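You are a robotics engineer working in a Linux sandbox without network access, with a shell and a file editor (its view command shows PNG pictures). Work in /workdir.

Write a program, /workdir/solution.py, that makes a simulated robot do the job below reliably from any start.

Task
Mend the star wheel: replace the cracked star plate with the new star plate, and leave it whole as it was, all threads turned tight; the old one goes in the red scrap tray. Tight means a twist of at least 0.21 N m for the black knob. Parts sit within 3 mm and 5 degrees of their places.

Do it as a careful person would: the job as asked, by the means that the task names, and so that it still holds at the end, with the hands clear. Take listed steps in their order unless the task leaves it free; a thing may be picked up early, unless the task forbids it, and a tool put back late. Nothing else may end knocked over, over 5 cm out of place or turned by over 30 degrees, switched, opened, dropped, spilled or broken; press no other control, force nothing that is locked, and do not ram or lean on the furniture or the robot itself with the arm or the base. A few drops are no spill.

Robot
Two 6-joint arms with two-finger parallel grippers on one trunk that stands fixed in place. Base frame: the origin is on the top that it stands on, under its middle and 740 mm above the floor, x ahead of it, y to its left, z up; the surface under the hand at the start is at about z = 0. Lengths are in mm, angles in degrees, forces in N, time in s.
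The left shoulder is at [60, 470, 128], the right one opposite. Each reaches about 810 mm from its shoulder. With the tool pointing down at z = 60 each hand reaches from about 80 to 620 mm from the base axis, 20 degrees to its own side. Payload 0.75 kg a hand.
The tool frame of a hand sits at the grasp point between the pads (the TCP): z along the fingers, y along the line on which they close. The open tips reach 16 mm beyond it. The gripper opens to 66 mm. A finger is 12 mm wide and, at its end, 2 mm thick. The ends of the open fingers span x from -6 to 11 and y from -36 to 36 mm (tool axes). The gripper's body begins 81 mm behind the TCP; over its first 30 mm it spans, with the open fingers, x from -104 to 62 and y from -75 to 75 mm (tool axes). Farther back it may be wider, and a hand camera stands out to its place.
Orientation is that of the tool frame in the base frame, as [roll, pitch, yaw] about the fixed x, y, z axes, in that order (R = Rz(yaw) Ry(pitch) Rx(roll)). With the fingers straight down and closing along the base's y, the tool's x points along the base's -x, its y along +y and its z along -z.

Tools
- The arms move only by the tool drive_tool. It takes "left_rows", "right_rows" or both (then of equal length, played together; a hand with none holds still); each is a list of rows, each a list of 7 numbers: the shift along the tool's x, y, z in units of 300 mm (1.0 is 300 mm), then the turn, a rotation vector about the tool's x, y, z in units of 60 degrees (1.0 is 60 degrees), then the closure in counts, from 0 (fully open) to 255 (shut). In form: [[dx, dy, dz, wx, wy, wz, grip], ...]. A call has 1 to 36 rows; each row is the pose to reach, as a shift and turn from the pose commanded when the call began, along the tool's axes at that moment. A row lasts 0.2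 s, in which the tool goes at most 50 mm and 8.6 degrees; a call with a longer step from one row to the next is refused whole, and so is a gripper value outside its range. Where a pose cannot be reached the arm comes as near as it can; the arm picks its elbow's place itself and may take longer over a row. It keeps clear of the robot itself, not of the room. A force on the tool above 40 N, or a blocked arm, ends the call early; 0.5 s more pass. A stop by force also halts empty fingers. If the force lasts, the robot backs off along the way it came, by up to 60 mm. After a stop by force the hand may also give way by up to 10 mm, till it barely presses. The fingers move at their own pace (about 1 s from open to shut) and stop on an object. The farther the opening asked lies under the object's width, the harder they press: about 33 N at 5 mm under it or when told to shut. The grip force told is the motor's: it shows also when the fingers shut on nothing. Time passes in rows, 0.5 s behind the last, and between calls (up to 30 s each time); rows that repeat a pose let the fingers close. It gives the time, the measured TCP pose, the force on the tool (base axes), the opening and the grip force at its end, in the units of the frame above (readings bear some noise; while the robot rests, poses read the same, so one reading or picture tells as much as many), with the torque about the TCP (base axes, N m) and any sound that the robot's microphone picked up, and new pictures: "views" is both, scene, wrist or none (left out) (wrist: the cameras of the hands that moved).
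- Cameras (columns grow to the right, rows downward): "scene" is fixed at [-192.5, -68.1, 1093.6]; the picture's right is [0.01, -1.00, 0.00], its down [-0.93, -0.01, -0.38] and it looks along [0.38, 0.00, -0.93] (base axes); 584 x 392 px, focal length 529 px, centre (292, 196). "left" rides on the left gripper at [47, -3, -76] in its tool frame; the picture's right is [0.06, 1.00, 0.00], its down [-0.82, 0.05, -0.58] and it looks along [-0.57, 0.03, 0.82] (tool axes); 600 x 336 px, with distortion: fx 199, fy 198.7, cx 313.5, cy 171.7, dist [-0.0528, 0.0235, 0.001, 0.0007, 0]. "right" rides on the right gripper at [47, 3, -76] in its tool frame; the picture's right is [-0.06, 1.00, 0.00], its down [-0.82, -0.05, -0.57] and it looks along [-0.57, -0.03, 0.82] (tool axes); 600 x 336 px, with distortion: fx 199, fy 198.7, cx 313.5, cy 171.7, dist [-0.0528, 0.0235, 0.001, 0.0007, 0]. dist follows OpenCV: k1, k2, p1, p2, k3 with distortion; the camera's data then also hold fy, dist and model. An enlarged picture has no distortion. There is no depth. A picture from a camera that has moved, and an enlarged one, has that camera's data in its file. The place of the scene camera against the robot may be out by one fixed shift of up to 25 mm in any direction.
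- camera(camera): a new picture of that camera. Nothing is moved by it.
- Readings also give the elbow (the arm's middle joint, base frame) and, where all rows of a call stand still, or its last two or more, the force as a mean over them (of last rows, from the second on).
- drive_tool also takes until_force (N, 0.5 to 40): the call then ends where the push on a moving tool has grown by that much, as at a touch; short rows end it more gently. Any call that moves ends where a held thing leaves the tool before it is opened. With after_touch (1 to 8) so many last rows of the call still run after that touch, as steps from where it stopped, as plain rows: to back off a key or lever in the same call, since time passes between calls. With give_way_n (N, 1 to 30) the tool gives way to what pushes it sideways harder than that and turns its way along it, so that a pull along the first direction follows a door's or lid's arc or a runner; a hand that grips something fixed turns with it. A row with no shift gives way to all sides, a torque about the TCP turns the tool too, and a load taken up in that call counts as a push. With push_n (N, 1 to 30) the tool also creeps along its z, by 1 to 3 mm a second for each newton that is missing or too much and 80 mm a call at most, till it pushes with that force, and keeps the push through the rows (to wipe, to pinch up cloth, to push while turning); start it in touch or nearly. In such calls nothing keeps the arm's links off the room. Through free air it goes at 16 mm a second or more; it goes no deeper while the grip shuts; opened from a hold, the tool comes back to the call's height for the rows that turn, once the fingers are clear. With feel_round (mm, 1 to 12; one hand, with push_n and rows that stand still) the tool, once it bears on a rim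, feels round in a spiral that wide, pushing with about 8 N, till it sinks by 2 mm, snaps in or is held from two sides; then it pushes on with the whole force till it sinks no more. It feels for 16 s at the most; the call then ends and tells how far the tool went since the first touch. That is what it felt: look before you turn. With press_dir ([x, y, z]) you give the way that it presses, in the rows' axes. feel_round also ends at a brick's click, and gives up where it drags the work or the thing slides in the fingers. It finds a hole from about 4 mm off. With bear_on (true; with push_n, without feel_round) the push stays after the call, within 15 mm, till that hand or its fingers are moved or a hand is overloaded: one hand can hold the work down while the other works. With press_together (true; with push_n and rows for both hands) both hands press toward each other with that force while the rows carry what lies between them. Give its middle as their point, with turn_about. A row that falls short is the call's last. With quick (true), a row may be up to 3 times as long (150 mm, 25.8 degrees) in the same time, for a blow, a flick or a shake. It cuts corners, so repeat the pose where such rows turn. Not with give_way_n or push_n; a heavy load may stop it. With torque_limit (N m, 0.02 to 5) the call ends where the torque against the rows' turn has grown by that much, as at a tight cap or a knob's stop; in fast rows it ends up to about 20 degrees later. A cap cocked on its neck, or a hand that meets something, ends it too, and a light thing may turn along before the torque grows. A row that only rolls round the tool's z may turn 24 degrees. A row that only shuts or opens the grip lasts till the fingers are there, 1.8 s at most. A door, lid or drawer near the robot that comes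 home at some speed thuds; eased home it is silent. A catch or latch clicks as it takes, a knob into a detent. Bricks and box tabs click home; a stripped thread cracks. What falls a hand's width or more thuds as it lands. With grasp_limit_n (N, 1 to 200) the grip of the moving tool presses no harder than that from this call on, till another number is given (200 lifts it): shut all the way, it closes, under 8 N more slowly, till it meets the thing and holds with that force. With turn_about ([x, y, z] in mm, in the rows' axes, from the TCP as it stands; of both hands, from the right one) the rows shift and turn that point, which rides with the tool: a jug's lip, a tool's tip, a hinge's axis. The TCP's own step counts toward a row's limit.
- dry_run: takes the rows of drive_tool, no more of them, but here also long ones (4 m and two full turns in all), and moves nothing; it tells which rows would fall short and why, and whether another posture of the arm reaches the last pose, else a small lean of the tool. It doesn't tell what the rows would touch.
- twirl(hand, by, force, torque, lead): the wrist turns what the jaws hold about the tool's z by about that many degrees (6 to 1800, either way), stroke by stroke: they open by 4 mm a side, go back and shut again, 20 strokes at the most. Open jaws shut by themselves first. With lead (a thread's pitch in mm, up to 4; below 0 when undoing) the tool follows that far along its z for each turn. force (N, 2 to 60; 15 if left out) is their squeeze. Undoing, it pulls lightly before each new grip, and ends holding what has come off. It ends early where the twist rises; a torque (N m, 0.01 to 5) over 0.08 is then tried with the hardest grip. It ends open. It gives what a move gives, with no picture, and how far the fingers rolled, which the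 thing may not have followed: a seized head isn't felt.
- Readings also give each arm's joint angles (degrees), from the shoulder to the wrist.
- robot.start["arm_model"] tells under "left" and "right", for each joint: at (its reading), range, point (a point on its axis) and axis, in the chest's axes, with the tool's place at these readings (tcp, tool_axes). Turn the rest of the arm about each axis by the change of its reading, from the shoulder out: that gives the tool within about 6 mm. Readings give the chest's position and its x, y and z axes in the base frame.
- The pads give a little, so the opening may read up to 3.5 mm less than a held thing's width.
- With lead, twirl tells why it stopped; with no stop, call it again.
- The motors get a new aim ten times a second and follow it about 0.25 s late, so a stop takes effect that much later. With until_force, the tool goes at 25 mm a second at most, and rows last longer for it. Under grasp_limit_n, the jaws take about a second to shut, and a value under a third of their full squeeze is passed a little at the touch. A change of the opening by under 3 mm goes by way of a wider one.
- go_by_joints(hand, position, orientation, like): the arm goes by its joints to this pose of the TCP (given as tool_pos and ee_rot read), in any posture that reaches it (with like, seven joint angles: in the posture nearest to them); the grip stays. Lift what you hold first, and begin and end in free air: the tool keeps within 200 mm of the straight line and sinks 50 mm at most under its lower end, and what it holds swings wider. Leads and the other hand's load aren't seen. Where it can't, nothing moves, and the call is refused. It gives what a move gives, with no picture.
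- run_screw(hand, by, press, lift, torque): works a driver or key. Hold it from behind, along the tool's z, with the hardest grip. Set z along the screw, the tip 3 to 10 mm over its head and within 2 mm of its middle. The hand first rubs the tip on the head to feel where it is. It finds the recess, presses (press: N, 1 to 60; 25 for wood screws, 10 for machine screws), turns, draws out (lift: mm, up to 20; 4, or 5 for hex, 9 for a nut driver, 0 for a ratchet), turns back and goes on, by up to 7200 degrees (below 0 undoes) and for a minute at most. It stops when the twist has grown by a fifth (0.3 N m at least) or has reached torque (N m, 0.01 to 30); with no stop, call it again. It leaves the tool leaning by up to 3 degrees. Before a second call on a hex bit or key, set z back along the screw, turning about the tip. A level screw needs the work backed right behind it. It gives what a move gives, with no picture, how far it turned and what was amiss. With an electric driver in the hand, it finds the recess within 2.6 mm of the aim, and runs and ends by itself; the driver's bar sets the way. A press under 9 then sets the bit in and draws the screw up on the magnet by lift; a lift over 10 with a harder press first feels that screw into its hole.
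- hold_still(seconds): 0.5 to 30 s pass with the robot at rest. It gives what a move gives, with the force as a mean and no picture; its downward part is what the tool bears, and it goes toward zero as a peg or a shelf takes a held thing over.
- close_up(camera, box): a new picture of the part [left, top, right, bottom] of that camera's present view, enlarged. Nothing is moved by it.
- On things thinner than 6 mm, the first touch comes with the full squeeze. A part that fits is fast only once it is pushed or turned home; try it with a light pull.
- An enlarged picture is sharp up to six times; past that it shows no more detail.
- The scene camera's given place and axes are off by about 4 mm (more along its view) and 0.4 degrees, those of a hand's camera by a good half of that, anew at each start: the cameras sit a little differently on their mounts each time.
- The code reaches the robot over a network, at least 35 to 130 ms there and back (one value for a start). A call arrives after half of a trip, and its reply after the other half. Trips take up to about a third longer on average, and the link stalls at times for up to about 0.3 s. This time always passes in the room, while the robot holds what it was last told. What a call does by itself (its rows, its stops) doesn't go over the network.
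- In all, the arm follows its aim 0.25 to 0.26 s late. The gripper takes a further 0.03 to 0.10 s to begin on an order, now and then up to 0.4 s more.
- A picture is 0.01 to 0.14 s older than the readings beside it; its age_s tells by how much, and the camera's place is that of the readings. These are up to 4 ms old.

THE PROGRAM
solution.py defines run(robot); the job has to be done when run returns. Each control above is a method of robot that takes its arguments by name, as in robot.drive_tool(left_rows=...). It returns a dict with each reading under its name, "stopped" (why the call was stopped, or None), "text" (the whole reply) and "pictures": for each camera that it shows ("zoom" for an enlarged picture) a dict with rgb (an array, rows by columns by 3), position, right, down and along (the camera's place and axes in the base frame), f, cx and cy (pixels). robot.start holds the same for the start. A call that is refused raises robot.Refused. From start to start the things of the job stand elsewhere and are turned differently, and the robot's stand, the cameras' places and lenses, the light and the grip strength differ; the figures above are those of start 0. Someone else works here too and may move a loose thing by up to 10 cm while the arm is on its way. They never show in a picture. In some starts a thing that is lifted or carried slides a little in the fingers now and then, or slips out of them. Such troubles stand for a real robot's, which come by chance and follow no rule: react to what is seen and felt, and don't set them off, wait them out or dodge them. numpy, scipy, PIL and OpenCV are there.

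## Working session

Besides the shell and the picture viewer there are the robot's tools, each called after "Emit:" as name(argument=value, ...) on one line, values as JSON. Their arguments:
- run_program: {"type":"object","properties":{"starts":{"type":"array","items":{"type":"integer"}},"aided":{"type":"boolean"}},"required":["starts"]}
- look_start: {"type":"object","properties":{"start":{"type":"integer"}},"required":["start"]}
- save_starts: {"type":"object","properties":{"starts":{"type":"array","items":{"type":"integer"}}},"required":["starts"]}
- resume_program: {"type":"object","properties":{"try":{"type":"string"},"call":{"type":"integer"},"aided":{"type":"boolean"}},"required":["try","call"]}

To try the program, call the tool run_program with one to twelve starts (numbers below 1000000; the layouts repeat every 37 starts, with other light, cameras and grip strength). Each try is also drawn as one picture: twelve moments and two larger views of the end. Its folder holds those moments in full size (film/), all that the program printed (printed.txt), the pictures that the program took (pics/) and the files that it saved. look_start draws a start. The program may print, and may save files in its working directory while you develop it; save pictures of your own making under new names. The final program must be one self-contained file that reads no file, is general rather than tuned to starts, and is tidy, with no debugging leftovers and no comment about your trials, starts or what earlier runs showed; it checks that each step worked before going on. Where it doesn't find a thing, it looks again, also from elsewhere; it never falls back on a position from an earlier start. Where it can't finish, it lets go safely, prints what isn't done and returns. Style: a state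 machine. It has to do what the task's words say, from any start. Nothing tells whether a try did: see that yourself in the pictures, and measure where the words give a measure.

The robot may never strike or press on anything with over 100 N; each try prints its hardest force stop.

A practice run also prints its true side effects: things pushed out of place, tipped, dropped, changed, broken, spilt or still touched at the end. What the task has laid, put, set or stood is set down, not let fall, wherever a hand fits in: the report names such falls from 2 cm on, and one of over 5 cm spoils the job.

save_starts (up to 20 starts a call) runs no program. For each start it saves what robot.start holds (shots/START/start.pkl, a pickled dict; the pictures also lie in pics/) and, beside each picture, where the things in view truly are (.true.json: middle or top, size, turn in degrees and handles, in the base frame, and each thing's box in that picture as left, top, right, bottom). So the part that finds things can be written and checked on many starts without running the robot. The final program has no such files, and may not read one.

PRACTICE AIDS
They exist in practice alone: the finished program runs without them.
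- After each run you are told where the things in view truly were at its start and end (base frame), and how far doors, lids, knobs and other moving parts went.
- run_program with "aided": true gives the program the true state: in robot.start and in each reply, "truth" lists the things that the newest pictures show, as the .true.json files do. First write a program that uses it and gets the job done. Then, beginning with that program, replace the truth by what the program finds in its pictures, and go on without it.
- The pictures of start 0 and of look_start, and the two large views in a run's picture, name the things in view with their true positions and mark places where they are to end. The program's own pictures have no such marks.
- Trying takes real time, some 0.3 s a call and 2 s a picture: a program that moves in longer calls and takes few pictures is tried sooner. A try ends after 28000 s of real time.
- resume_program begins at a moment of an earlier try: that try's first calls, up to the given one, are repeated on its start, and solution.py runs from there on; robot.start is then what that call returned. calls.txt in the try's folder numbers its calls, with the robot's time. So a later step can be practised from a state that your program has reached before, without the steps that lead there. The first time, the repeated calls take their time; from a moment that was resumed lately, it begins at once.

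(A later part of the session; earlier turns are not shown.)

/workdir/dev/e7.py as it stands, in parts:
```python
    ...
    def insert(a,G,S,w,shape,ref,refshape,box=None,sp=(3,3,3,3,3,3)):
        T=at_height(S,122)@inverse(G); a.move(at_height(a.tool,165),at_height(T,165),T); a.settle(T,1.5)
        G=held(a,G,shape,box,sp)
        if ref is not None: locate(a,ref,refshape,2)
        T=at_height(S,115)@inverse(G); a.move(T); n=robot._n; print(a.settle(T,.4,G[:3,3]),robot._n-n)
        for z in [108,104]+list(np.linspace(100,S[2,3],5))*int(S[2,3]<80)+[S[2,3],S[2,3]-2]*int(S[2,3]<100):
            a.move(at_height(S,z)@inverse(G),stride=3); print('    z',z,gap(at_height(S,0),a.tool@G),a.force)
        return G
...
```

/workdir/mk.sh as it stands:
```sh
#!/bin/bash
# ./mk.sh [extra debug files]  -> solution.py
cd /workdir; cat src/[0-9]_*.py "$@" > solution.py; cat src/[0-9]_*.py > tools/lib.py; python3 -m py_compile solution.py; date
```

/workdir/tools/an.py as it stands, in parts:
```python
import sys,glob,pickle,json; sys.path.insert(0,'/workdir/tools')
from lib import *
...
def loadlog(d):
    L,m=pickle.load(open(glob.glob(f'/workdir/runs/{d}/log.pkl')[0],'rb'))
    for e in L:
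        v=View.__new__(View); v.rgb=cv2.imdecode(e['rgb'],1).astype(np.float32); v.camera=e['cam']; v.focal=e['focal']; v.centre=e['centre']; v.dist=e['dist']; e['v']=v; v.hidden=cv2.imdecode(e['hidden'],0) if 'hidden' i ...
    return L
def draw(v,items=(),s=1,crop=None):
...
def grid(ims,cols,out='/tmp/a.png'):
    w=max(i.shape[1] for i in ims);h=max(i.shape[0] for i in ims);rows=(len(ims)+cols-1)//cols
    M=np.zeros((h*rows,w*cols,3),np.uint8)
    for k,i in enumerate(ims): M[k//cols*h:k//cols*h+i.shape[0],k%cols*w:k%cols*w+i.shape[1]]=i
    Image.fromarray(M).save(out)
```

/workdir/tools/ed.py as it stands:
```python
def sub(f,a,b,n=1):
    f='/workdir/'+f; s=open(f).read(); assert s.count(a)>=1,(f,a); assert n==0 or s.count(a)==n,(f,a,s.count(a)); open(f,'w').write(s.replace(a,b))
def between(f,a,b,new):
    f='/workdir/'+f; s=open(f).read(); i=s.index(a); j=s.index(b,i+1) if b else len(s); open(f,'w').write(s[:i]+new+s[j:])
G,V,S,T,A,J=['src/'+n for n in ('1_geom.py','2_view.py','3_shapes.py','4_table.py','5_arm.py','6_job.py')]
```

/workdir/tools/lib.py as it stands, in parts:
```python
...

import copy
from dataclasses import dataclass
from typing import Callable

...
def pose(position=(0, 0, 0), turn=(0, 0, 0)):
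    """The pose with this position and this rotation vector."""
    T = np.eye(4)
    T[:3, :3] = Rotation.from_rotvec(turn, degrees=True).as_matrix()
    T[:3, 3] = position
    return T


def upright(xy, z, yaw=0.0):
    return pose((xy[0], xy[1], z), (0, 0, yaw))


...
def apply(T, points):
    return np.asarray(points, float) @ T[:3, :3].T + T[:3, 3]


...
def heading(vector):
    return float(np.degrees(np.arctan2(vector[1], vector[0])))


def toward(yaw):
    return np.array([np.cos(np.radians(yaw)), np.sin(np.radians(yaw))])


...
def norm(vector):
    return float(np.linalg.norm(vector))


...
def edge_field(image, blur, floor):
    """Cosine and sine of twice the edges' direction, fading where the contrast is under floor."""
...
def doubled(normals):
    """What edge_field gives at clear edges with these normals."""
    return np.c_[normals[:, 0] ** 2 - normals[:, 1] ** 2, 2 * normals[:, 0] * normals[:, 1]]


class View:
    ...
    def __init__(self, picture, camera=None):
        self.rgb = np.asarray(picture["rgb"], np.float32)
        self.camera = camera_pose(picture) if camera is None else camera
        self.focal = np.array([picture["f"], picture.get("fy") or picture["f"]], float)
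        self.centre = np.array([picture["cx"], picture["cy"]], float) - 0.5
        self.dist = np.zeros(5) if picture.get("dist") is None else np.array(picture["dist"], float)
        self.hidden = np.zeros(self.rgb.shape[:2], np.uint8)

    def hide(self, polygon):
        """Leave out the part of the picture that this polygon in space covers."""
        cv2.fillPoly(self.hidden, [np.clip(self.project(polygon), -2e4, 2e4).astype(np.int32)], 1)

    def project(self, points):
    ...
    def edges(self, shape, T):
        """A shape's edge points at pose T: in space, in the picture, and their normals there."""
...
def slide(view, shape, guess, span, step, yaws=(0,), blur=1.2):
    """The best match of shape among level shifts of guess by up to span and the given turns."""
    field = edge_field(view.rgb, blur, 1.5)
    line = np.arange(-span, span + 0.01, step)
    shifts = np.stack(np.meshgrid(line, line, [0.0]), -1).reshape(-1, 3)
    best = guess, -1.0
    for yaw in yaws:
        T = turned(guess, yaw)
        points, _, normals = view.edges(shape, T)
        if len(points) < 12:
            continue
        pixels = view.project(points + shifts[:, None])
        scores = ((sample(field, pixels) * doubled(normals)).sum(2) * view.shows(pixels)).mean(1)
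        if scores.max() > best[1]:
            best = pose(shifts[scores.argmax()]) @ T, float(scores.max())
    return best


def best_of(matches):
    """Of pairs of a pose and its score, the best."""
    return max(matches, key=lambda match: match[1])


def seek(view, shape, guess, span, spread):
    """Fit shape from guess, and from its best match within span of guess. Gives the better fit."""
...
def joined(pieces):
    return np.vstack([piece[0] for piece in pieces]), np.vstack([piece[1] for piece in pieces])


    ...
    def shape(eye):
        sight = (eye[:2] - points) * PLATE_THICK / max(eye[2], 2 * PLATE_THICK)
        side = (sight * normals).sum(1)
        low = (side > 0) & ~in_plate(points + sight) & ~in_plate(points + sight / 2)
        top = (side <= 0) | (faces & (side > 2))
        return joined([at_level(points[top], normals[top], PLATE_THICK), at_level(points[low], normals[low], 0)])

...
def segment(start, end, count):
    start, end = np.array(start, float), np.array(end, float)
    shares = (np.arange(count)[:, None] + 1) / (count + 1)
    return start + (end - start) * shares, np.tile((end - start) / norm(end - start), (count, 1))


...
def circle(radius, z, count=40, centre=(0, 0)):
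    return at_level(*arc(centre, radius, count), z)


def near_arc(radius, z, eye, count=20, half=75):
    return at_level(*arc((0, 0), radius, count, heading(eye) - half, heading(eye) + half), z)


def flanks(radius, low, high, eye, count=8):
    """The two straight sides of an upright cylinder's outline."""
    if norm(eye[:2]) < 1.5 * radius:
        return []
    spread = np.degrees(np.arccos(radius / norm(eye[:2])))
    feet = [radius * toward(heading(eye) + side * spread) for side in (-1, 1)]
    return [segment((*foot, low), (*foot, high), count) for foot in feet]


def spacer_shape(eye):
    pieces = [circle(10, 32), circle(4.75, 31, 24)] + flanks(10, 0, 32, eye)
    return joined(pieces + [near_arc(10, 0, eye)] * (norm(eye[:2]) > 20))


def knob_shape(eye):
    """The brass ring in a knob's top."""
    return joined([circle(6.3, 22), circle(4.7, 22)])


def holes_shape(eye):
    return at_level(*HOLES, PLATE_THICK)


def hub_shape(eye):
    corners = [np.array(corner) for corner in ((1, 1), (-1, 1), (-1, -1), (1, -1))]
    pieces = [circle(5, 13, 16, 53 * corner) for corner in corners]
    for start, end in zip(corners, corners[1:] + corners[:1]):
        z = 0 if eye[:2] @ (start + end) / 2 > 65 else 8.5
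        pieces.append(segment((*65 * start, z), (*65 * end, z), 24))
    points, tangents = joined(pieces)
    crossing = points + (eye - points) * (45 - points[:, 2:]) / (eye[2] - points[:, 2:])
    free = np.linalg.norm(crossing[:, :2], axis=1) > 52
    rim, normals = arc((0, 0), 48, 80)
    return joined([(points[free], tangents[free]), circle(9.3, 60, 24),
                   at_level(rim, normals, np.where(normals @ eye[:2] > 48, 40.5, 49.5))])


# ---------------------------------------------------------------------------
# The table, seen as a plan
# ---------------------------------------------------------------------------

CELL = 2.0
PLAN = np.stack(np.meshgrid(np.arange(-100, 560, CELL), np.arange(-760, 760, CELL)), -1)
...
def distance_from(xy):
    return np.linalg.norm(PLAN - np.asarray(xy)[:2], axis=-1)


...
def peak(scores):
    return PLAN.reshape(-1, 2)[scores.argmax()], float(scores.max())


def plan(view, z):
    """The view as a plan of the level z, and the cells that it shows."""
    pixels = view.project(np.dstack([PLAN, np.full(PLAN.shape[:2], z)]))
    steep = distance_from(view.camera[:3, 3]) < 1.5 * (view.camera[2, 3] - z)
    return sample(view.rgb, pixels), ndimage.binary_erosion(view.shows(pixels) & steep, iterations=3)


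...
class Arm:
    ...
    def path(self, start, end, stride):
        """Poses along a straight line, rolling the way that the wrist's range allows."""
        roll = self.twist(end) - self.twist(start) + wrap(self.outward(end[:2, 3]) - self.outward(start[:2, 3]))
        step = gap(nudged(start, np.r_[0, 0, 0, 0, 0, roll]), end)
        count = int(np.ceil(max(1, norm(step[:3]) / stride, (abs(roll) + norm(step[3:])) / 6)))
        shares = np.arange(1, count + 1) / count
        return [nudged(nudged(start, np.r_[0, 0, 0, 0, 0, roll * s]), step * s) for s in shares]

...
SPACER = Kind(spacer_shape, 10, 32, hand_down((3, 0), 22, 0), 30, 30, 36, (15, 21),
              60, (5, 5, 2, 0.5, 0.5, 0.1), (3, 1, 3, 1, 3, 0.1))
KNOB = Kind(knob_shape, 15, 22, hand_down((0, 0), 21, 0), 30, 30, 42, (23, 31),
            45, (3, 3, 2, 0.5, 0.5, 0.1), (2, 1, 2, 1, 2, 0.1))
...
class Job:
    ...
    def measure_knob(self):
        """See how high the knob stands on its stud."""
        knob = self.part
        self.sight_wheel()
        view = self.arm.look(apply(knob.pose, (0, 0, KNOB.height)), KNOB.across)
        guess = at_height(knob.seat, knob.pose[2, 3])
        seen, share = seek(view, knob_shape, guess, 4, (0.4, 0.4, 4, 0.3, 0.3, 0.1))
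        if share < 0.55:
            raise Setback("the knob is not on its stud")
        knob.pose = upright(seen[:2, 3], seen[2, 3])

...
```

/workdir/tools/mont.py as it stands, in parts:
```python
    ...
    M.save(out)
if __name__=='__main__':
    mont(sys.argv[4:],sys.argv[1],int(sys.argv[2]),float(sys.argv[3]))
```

View /tmp/a.png

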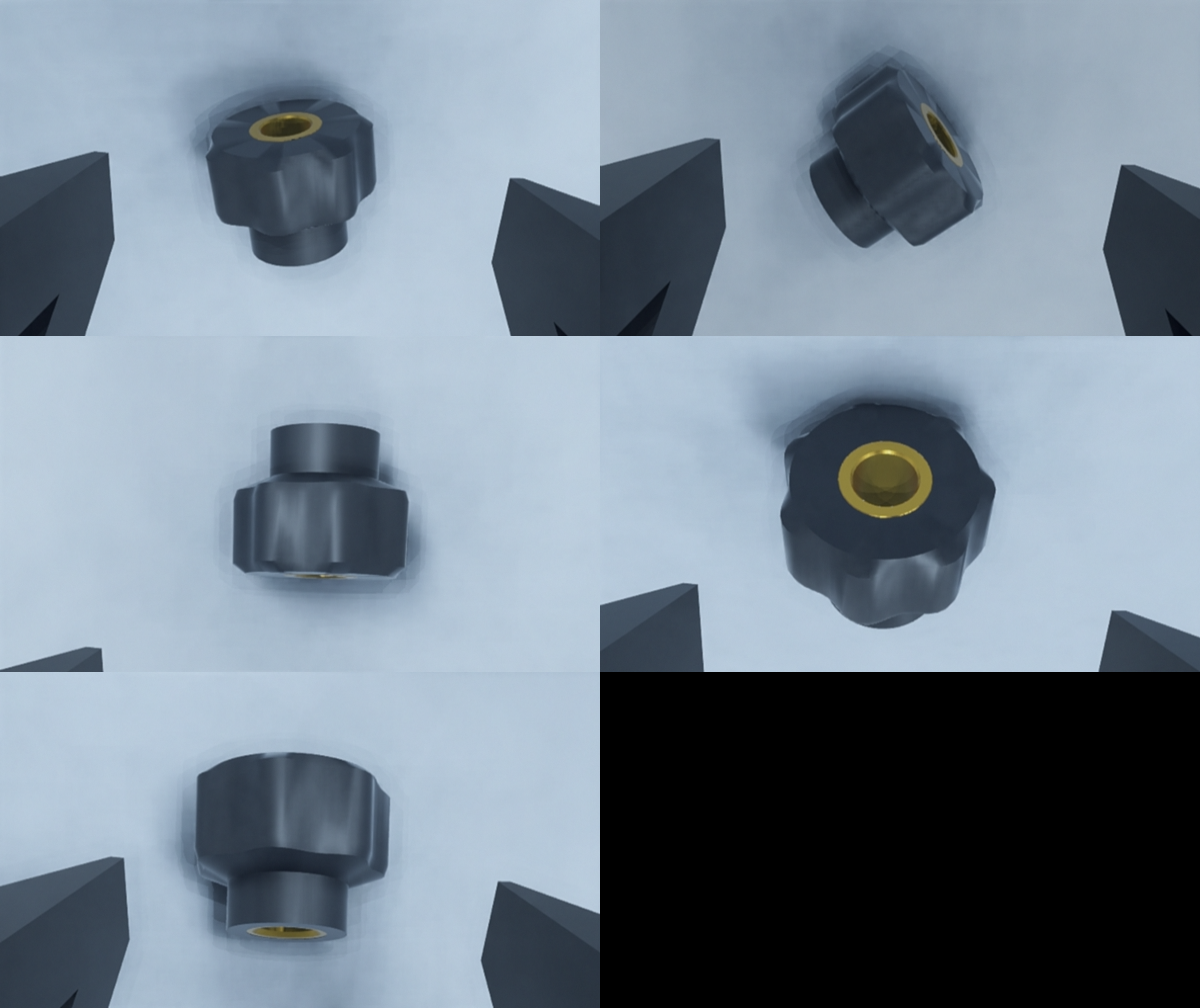

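```bash
cd /workdir
cat > /tmp/e.py <<'E'
import sys; sys.path.insert(0,'/workdir/tools')
from ed import *
between(S,'def near_arc(','def holes_shape(','''def flanks(radius, low, high, eye, count=8):
    """The two straight sides of a cylinder's outline."""
    if norm(eye[:2]) < 1.5 * radius:
        return []
    spread = np.degrees(np.arccos(radius / norm(eye[:2])))
    feet = [radius * toward(heading(eye) + side * spread) for side in (-1, 1)]
    return [segment((*foot, low), (*foot, high), count) for foot in feet]


def in_sight(pieces, eye, cylinders):
    """What the cylinders, each given as radius, bottom and top, leave to be seen of these edges."""
    points, tangents = joined(pieces)
    rays = points + (eye - points) / norm(eye) * np.array([1, 2, 4, 7, 11, 16, 22])[:, None, None]
    out, z = np.linalg.norm(rays[..., :2], axis=2), rays[..., 2]
    hidden = np.any([(out < radius - 0.2) & (z > low + 0.2) & (z < high - 0.2) for radius, low, high in cylinders], (0, 1))
    return points[~hidden], tangents[~hidden]


def ends_in_sight(eye, height):
    """The height of the end of a round part that is turned to the eye, if one is."""
    slant = 0.25 * norm(eye[:2])
    return [height] if eye[2] > height + slant else [0] if eye[2] < -slant else []


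def spacer_shape(eye):
    pieces = [circle(10, 32), circle(10, 0)] + flanks(10, 0, 32, eye, 8 if norm(eye[:2]) < abs(eye[2]) else 18)
    bores = [circle(4.75, np.clip(z, 1, 31), 24) for z in ends_in_sight(eye, 32)]
    return joined([in_sight(pieces, eye, [(10, 0, 32)])] + bores)


def ring_shape(eye, z=22):
    """The brass ring in a knob's end."""
    return joined([circle(6.3, z), circle(4.7, z)])


def knob_shape(eye):
    """A knob; its lobed head is round enough only from afar or from the side."""
    pieces = [circle(8.5, 0)] + flanks(8.5, 0, 7.3, eye)
    if norm(eye) > 190 or norm(eye[:2]) > 2 * abs(eye[2] - 11):
        count = 40 if norm(eye) > 190 else 16
        pieces += [circle(14, 21.5, count), circle(14, 10, count)] + flanks(14, 10, 21, eye, count // 4)
    rings = [ring_shape(eye, z) for z in ends_in_sight(eye, 22)]
    return joined([in_sight(pieces, eye, [(8.5, 0, 10), (14, 10, 21.5)])] + rings)


''')
sub(J,"seek(view, knob_shape, guess, 4,","seek(view, ring_shape, guess, 4,")
sub(V,"    field = edge_field(view.rgb, blur, 1.5)\n","    field = view.field(blur)\n")
sub(V,'''        self.hidden = np.zeros(self.rgb.shape[:2], np.uint8)
''','''        self.hidden = np.zeros(self.rgb.shape[:2], np.uint8)

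    @functools.lru_cache(maxsize=4)
    def field(self, blur):
        return edge_field(self.rgb, blur, 1.5)
''')
sub(G,"import copy\n","import copy\nimport functools\n")
E
python3 /tmp/e.py; ./mk.sh; cat > tools/srch.py <<'E'
import sys; sys.path.insert(0,'/workdir/tools')
from an import *
import time
def rests(kind):
    half=pose((0,0,-kind.height/2))
    lying=[upright((0,0),min(kind.radius,14),yaw)@pose(turn=(0,90,0))@half for yaw in range(0,180 if kind is SPACER else 360,15)]
    return [np.eye(4)]+lying+[pose((0,0,kind.height),(0,180,0))]*(kind is KNOB)
def scan(view,kind,z,allowed):
    out=[]
    image,shown=plan(view,z+kind.height/2)
    busy=ndimage.uniform_filter(np.linalg.norm(edge_field(image,1.0,1.5),axis=2)*shown,20)
    for xy in PLAN[::16,::16][((busy>0.02)&shown&allowed)[::16,::16]]:
        out.append(best_of(slide(view,kind.shape,upright(xy,z)@r,16,2) for r in rests(kind)))
    return sorted(out,key=lambda m:-m[1])
if __name__=='__main__':
    ims=[]
    for d,k,kind in (('018_start12',0,KNOB),('017_start12',39,KNOB),('017_start0',134,SPACER),('017_start0',136,SPACER),('017_start0',137,SPACER),('017_start0',137,KNOB)):
        v=loadlog(d)[k]['v']; t=time.time(); c=scan(v,kind,0,True)
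        print(d,k,round(time.time()-t,1),len(c),[(np.round(apply(T,(0,0,kind.height/2))[:2]).tolist(),round(T[2,2]),round(s,2)) for T,s in c[:6]])
        ims.append(draw(v,[(kind.shape,T) for T,s in c[:5]]))
    grid(ims,2)
E
python3 tools/srch.py
```

```text
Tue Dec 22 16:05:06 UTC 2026
018_start12 0 17.9 126 [([192.0, 604.0], 1, 0.73), ([200.0, 598.0], 1, 0.5), ([368.0, 338.0], 0, 0.44), ([430.0, 718.0], 0, 0.44), ([404.0, 718.0], 0, 0.43), ([52.0, 760.0], 0, 0.41)]
017_start12 39 14.0 107 [([194.0, 604.0], 1, 0.68), ([200.0, 596.0], 1, 0.49), ([72.0, 760.0], 0, 0.43), ([90.0, 752.0], 0, 0.43), ([102.0, 722.0], 0, 0.4), ([394.0, 716.0], 0, 0.4)]
017_start0 134 5.3 115 [([370.0, 358.0], 1, 0.68), ([348.0, 408.0], 1, 0.65), ([348.0, 408.0], 1, 0.62), ([292.0, 424.0], 0, 0.59), ([332.0, 202.0], 1, 0.56), ([332.0, 202.0], 1, 0.55)]
017_start0 136 7.4 151 [([264.0, 486.0], 1, 0.77), ([348.0, 408.0], 1, 0.72), ([348.0, 408.0], 1, 0.66), ([222.0, 596.0], 1, 0.66), ([268.0, 486.0], 1, 0.65), ([332.0, 200.0], 1, 0.62)]
017_start0 137 8.0 187 [([332.0, 204.0], 1, 0.66), ([332.0, 204.0], 1, 0.66), ([220.0, 594.0], 0, 0.66), ([368.0, 354.0], 1, 0.65), ([222.0, 604.0], 0, 0.63), ([364.0, 356.0], 1, 0.55)]
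017_start0 137 23.8 193 [([372.0, 358.0], -1, 0.79), ([220.0, 602.0], 1, 0.73), ([220.0, 600.0], 1, 0.71), ([334.0, 202.0], -1, 0.66), ([432.0, 376.0], 0, 0.59), ([432.0, 374.0], 0, 0.59)]
```

View /tmp/a.png

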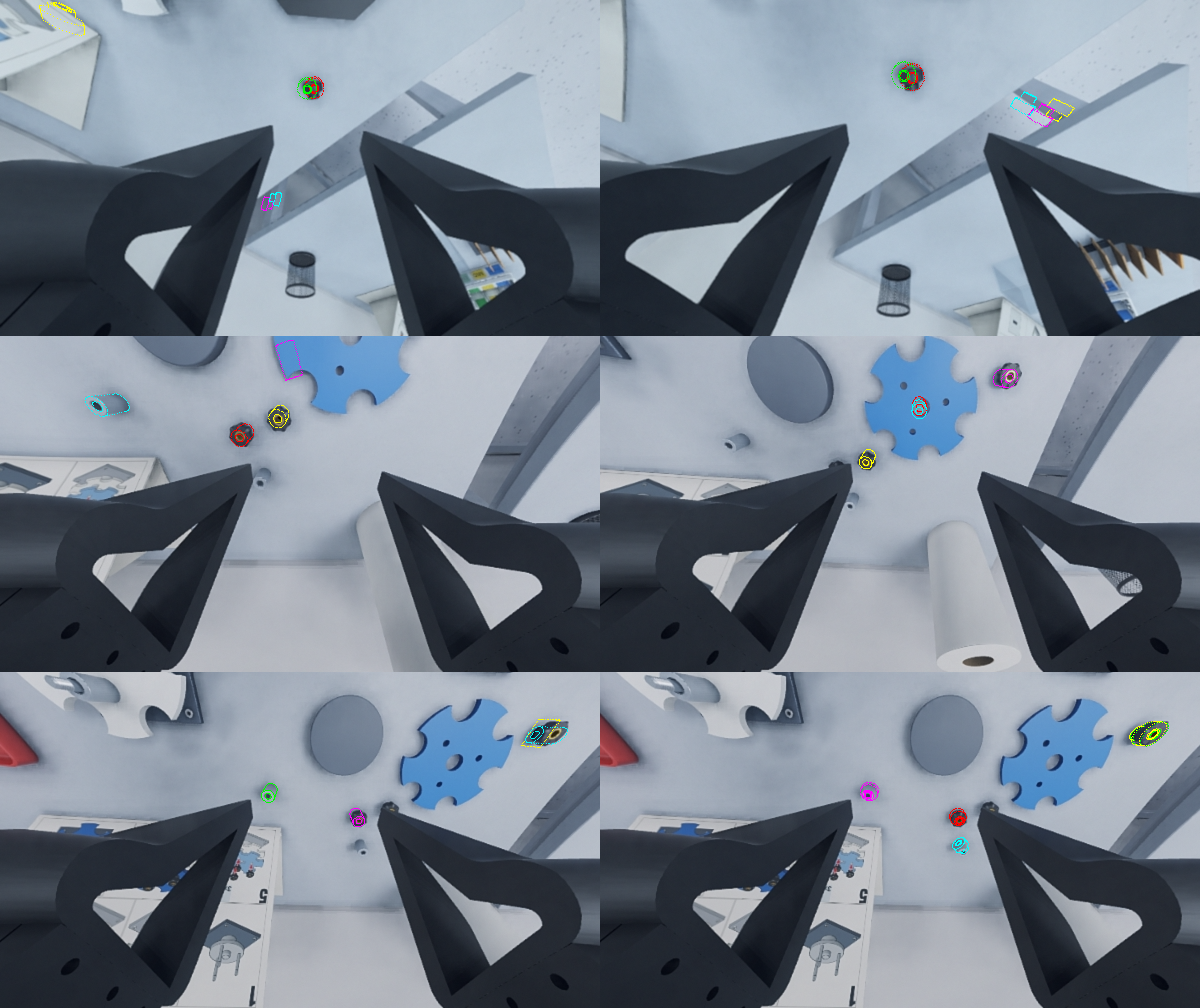

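```bash
cd /workdir && cat > tools/srch.py <<'E'
import sys; sys.path.insert(0,'/workdir/tools')
from an import *
import time
def ringed(view,z):
    image,shown=plan(view,z)
    field=edge_field(image,0.8,1.5)*shown[...,None]
    sides=[]
    for angle in range(0,360,45):
        facing=np.maximum(field@doubled(toward(angle)[None])[0],0).astype(np.float32)
        facing=cv2.GaussianBlur(facing,(0,0),1.0)
        ray=np.zeros((25,25),np.uint8)
        cv2.line(ray,*(tuple(np.round(12+r/CELL*toward(angle)).astype(int).tolist()) for r in (7,20)),1)
        sides.append(cv2.dilate(facing,ray))
    return np.sort(sides,axis=0)[:3].mean(0)
def peaks(s,n=6):
    s=s.copy(); out=[]
    for _ in range(n):
        xy,v=peak(s); out.append((xy,v)); s[distance_from(xy)<25]=0
    return out
if __name__=='__main__':
    ims=[]
    for d,k,z in (('018_start12',0,12),('017_start0',134,12),('017_start0',136,12),('017_start0',137,12),('017_start0',138,12),('017_start0',140,72)):
        v=loadlog(d)[k]['v']; t=time.time(); c=peaks(ringed(v,z),8)
        print(d,k,round(time.time()-t,1),[(xy.astype(int).tolist(),round(s,2)) for xy,s in c])
        im=draw(v)
        for xy,s in c:
            u=v.project(np.r_[xy,z]).astype(int); cv2.circle(im,tuple(u.tolist()),3,(255,0,0),-1); cv2.putText(im,'%.2f'%s,tuple((u+8).tolist()),0,0.45,(255,0,0))
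        ims.append(im)
    grid(ims,2)
E
python3 tools/srch.py
```

```text
018_start12 0 0.1 [([198, 602], 0.8), ([106, 720], 0.38), ([284, 718], 0.25), ([280, 416], 0.25), ([378, 358], 0.24), ([80, 714], 0.23), ([208, 710], 0.22), ([320, 710], 0.2)]
017_start0 134 0.1 [([354, 406], 0.87), ([372, 356], 0.83), ([332, 206], 0.66), ([302, 480], 0.52), ([334, 180], 0.47), ([428, 380], 0.46), ([330, 512], 0.34), ([366, 728], 0.29)]
017_start0 136 0.1 [([264, 488], 0.83), ([218, 602], 0.82), ([352, 406], 0.82), ([332, 214], 0.61), ([340, 182], 0.58), ([258, 524], 0.54), ([302, 480], 0.53), ([240, 464], 0.52)]
017_start0 137 0.1 [([370, 356], 0.9), ([264, 490], 0.77), ([432, 368], 0.74), ([222, 612], 0.72), ([338, 200], 0.63), ([240, 464], 0.58), ([520, 150], 0.56), ([256, 524], 0.55)]
017_start0 138 0.1 [([372, 356], 0.83), ([426, 368], 0.71), ([224, 614], 0.67), ([188, 14], 0.67), ([456, 384], 0.66), ([228, 12], 0.62), ([326, 200], 0.59), ([240, 464], 0.58)]
017_start0 140 0.1 [([176, 54], 0.7), ([300, 204], 0.61), ([226, 92], 0.6), ([474, 146], 0.59), ([168, 128], 0.57), ([216, 54], 0.56), ([188, -134], 0.53), ([462, 174], 0.51)]
numpy/_core/_methods.py:134: RuntimeWarning: overflow encountered in reduce
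  ret = umr_sum(arr, axis, dtype, out, keepdims, where=where)
```

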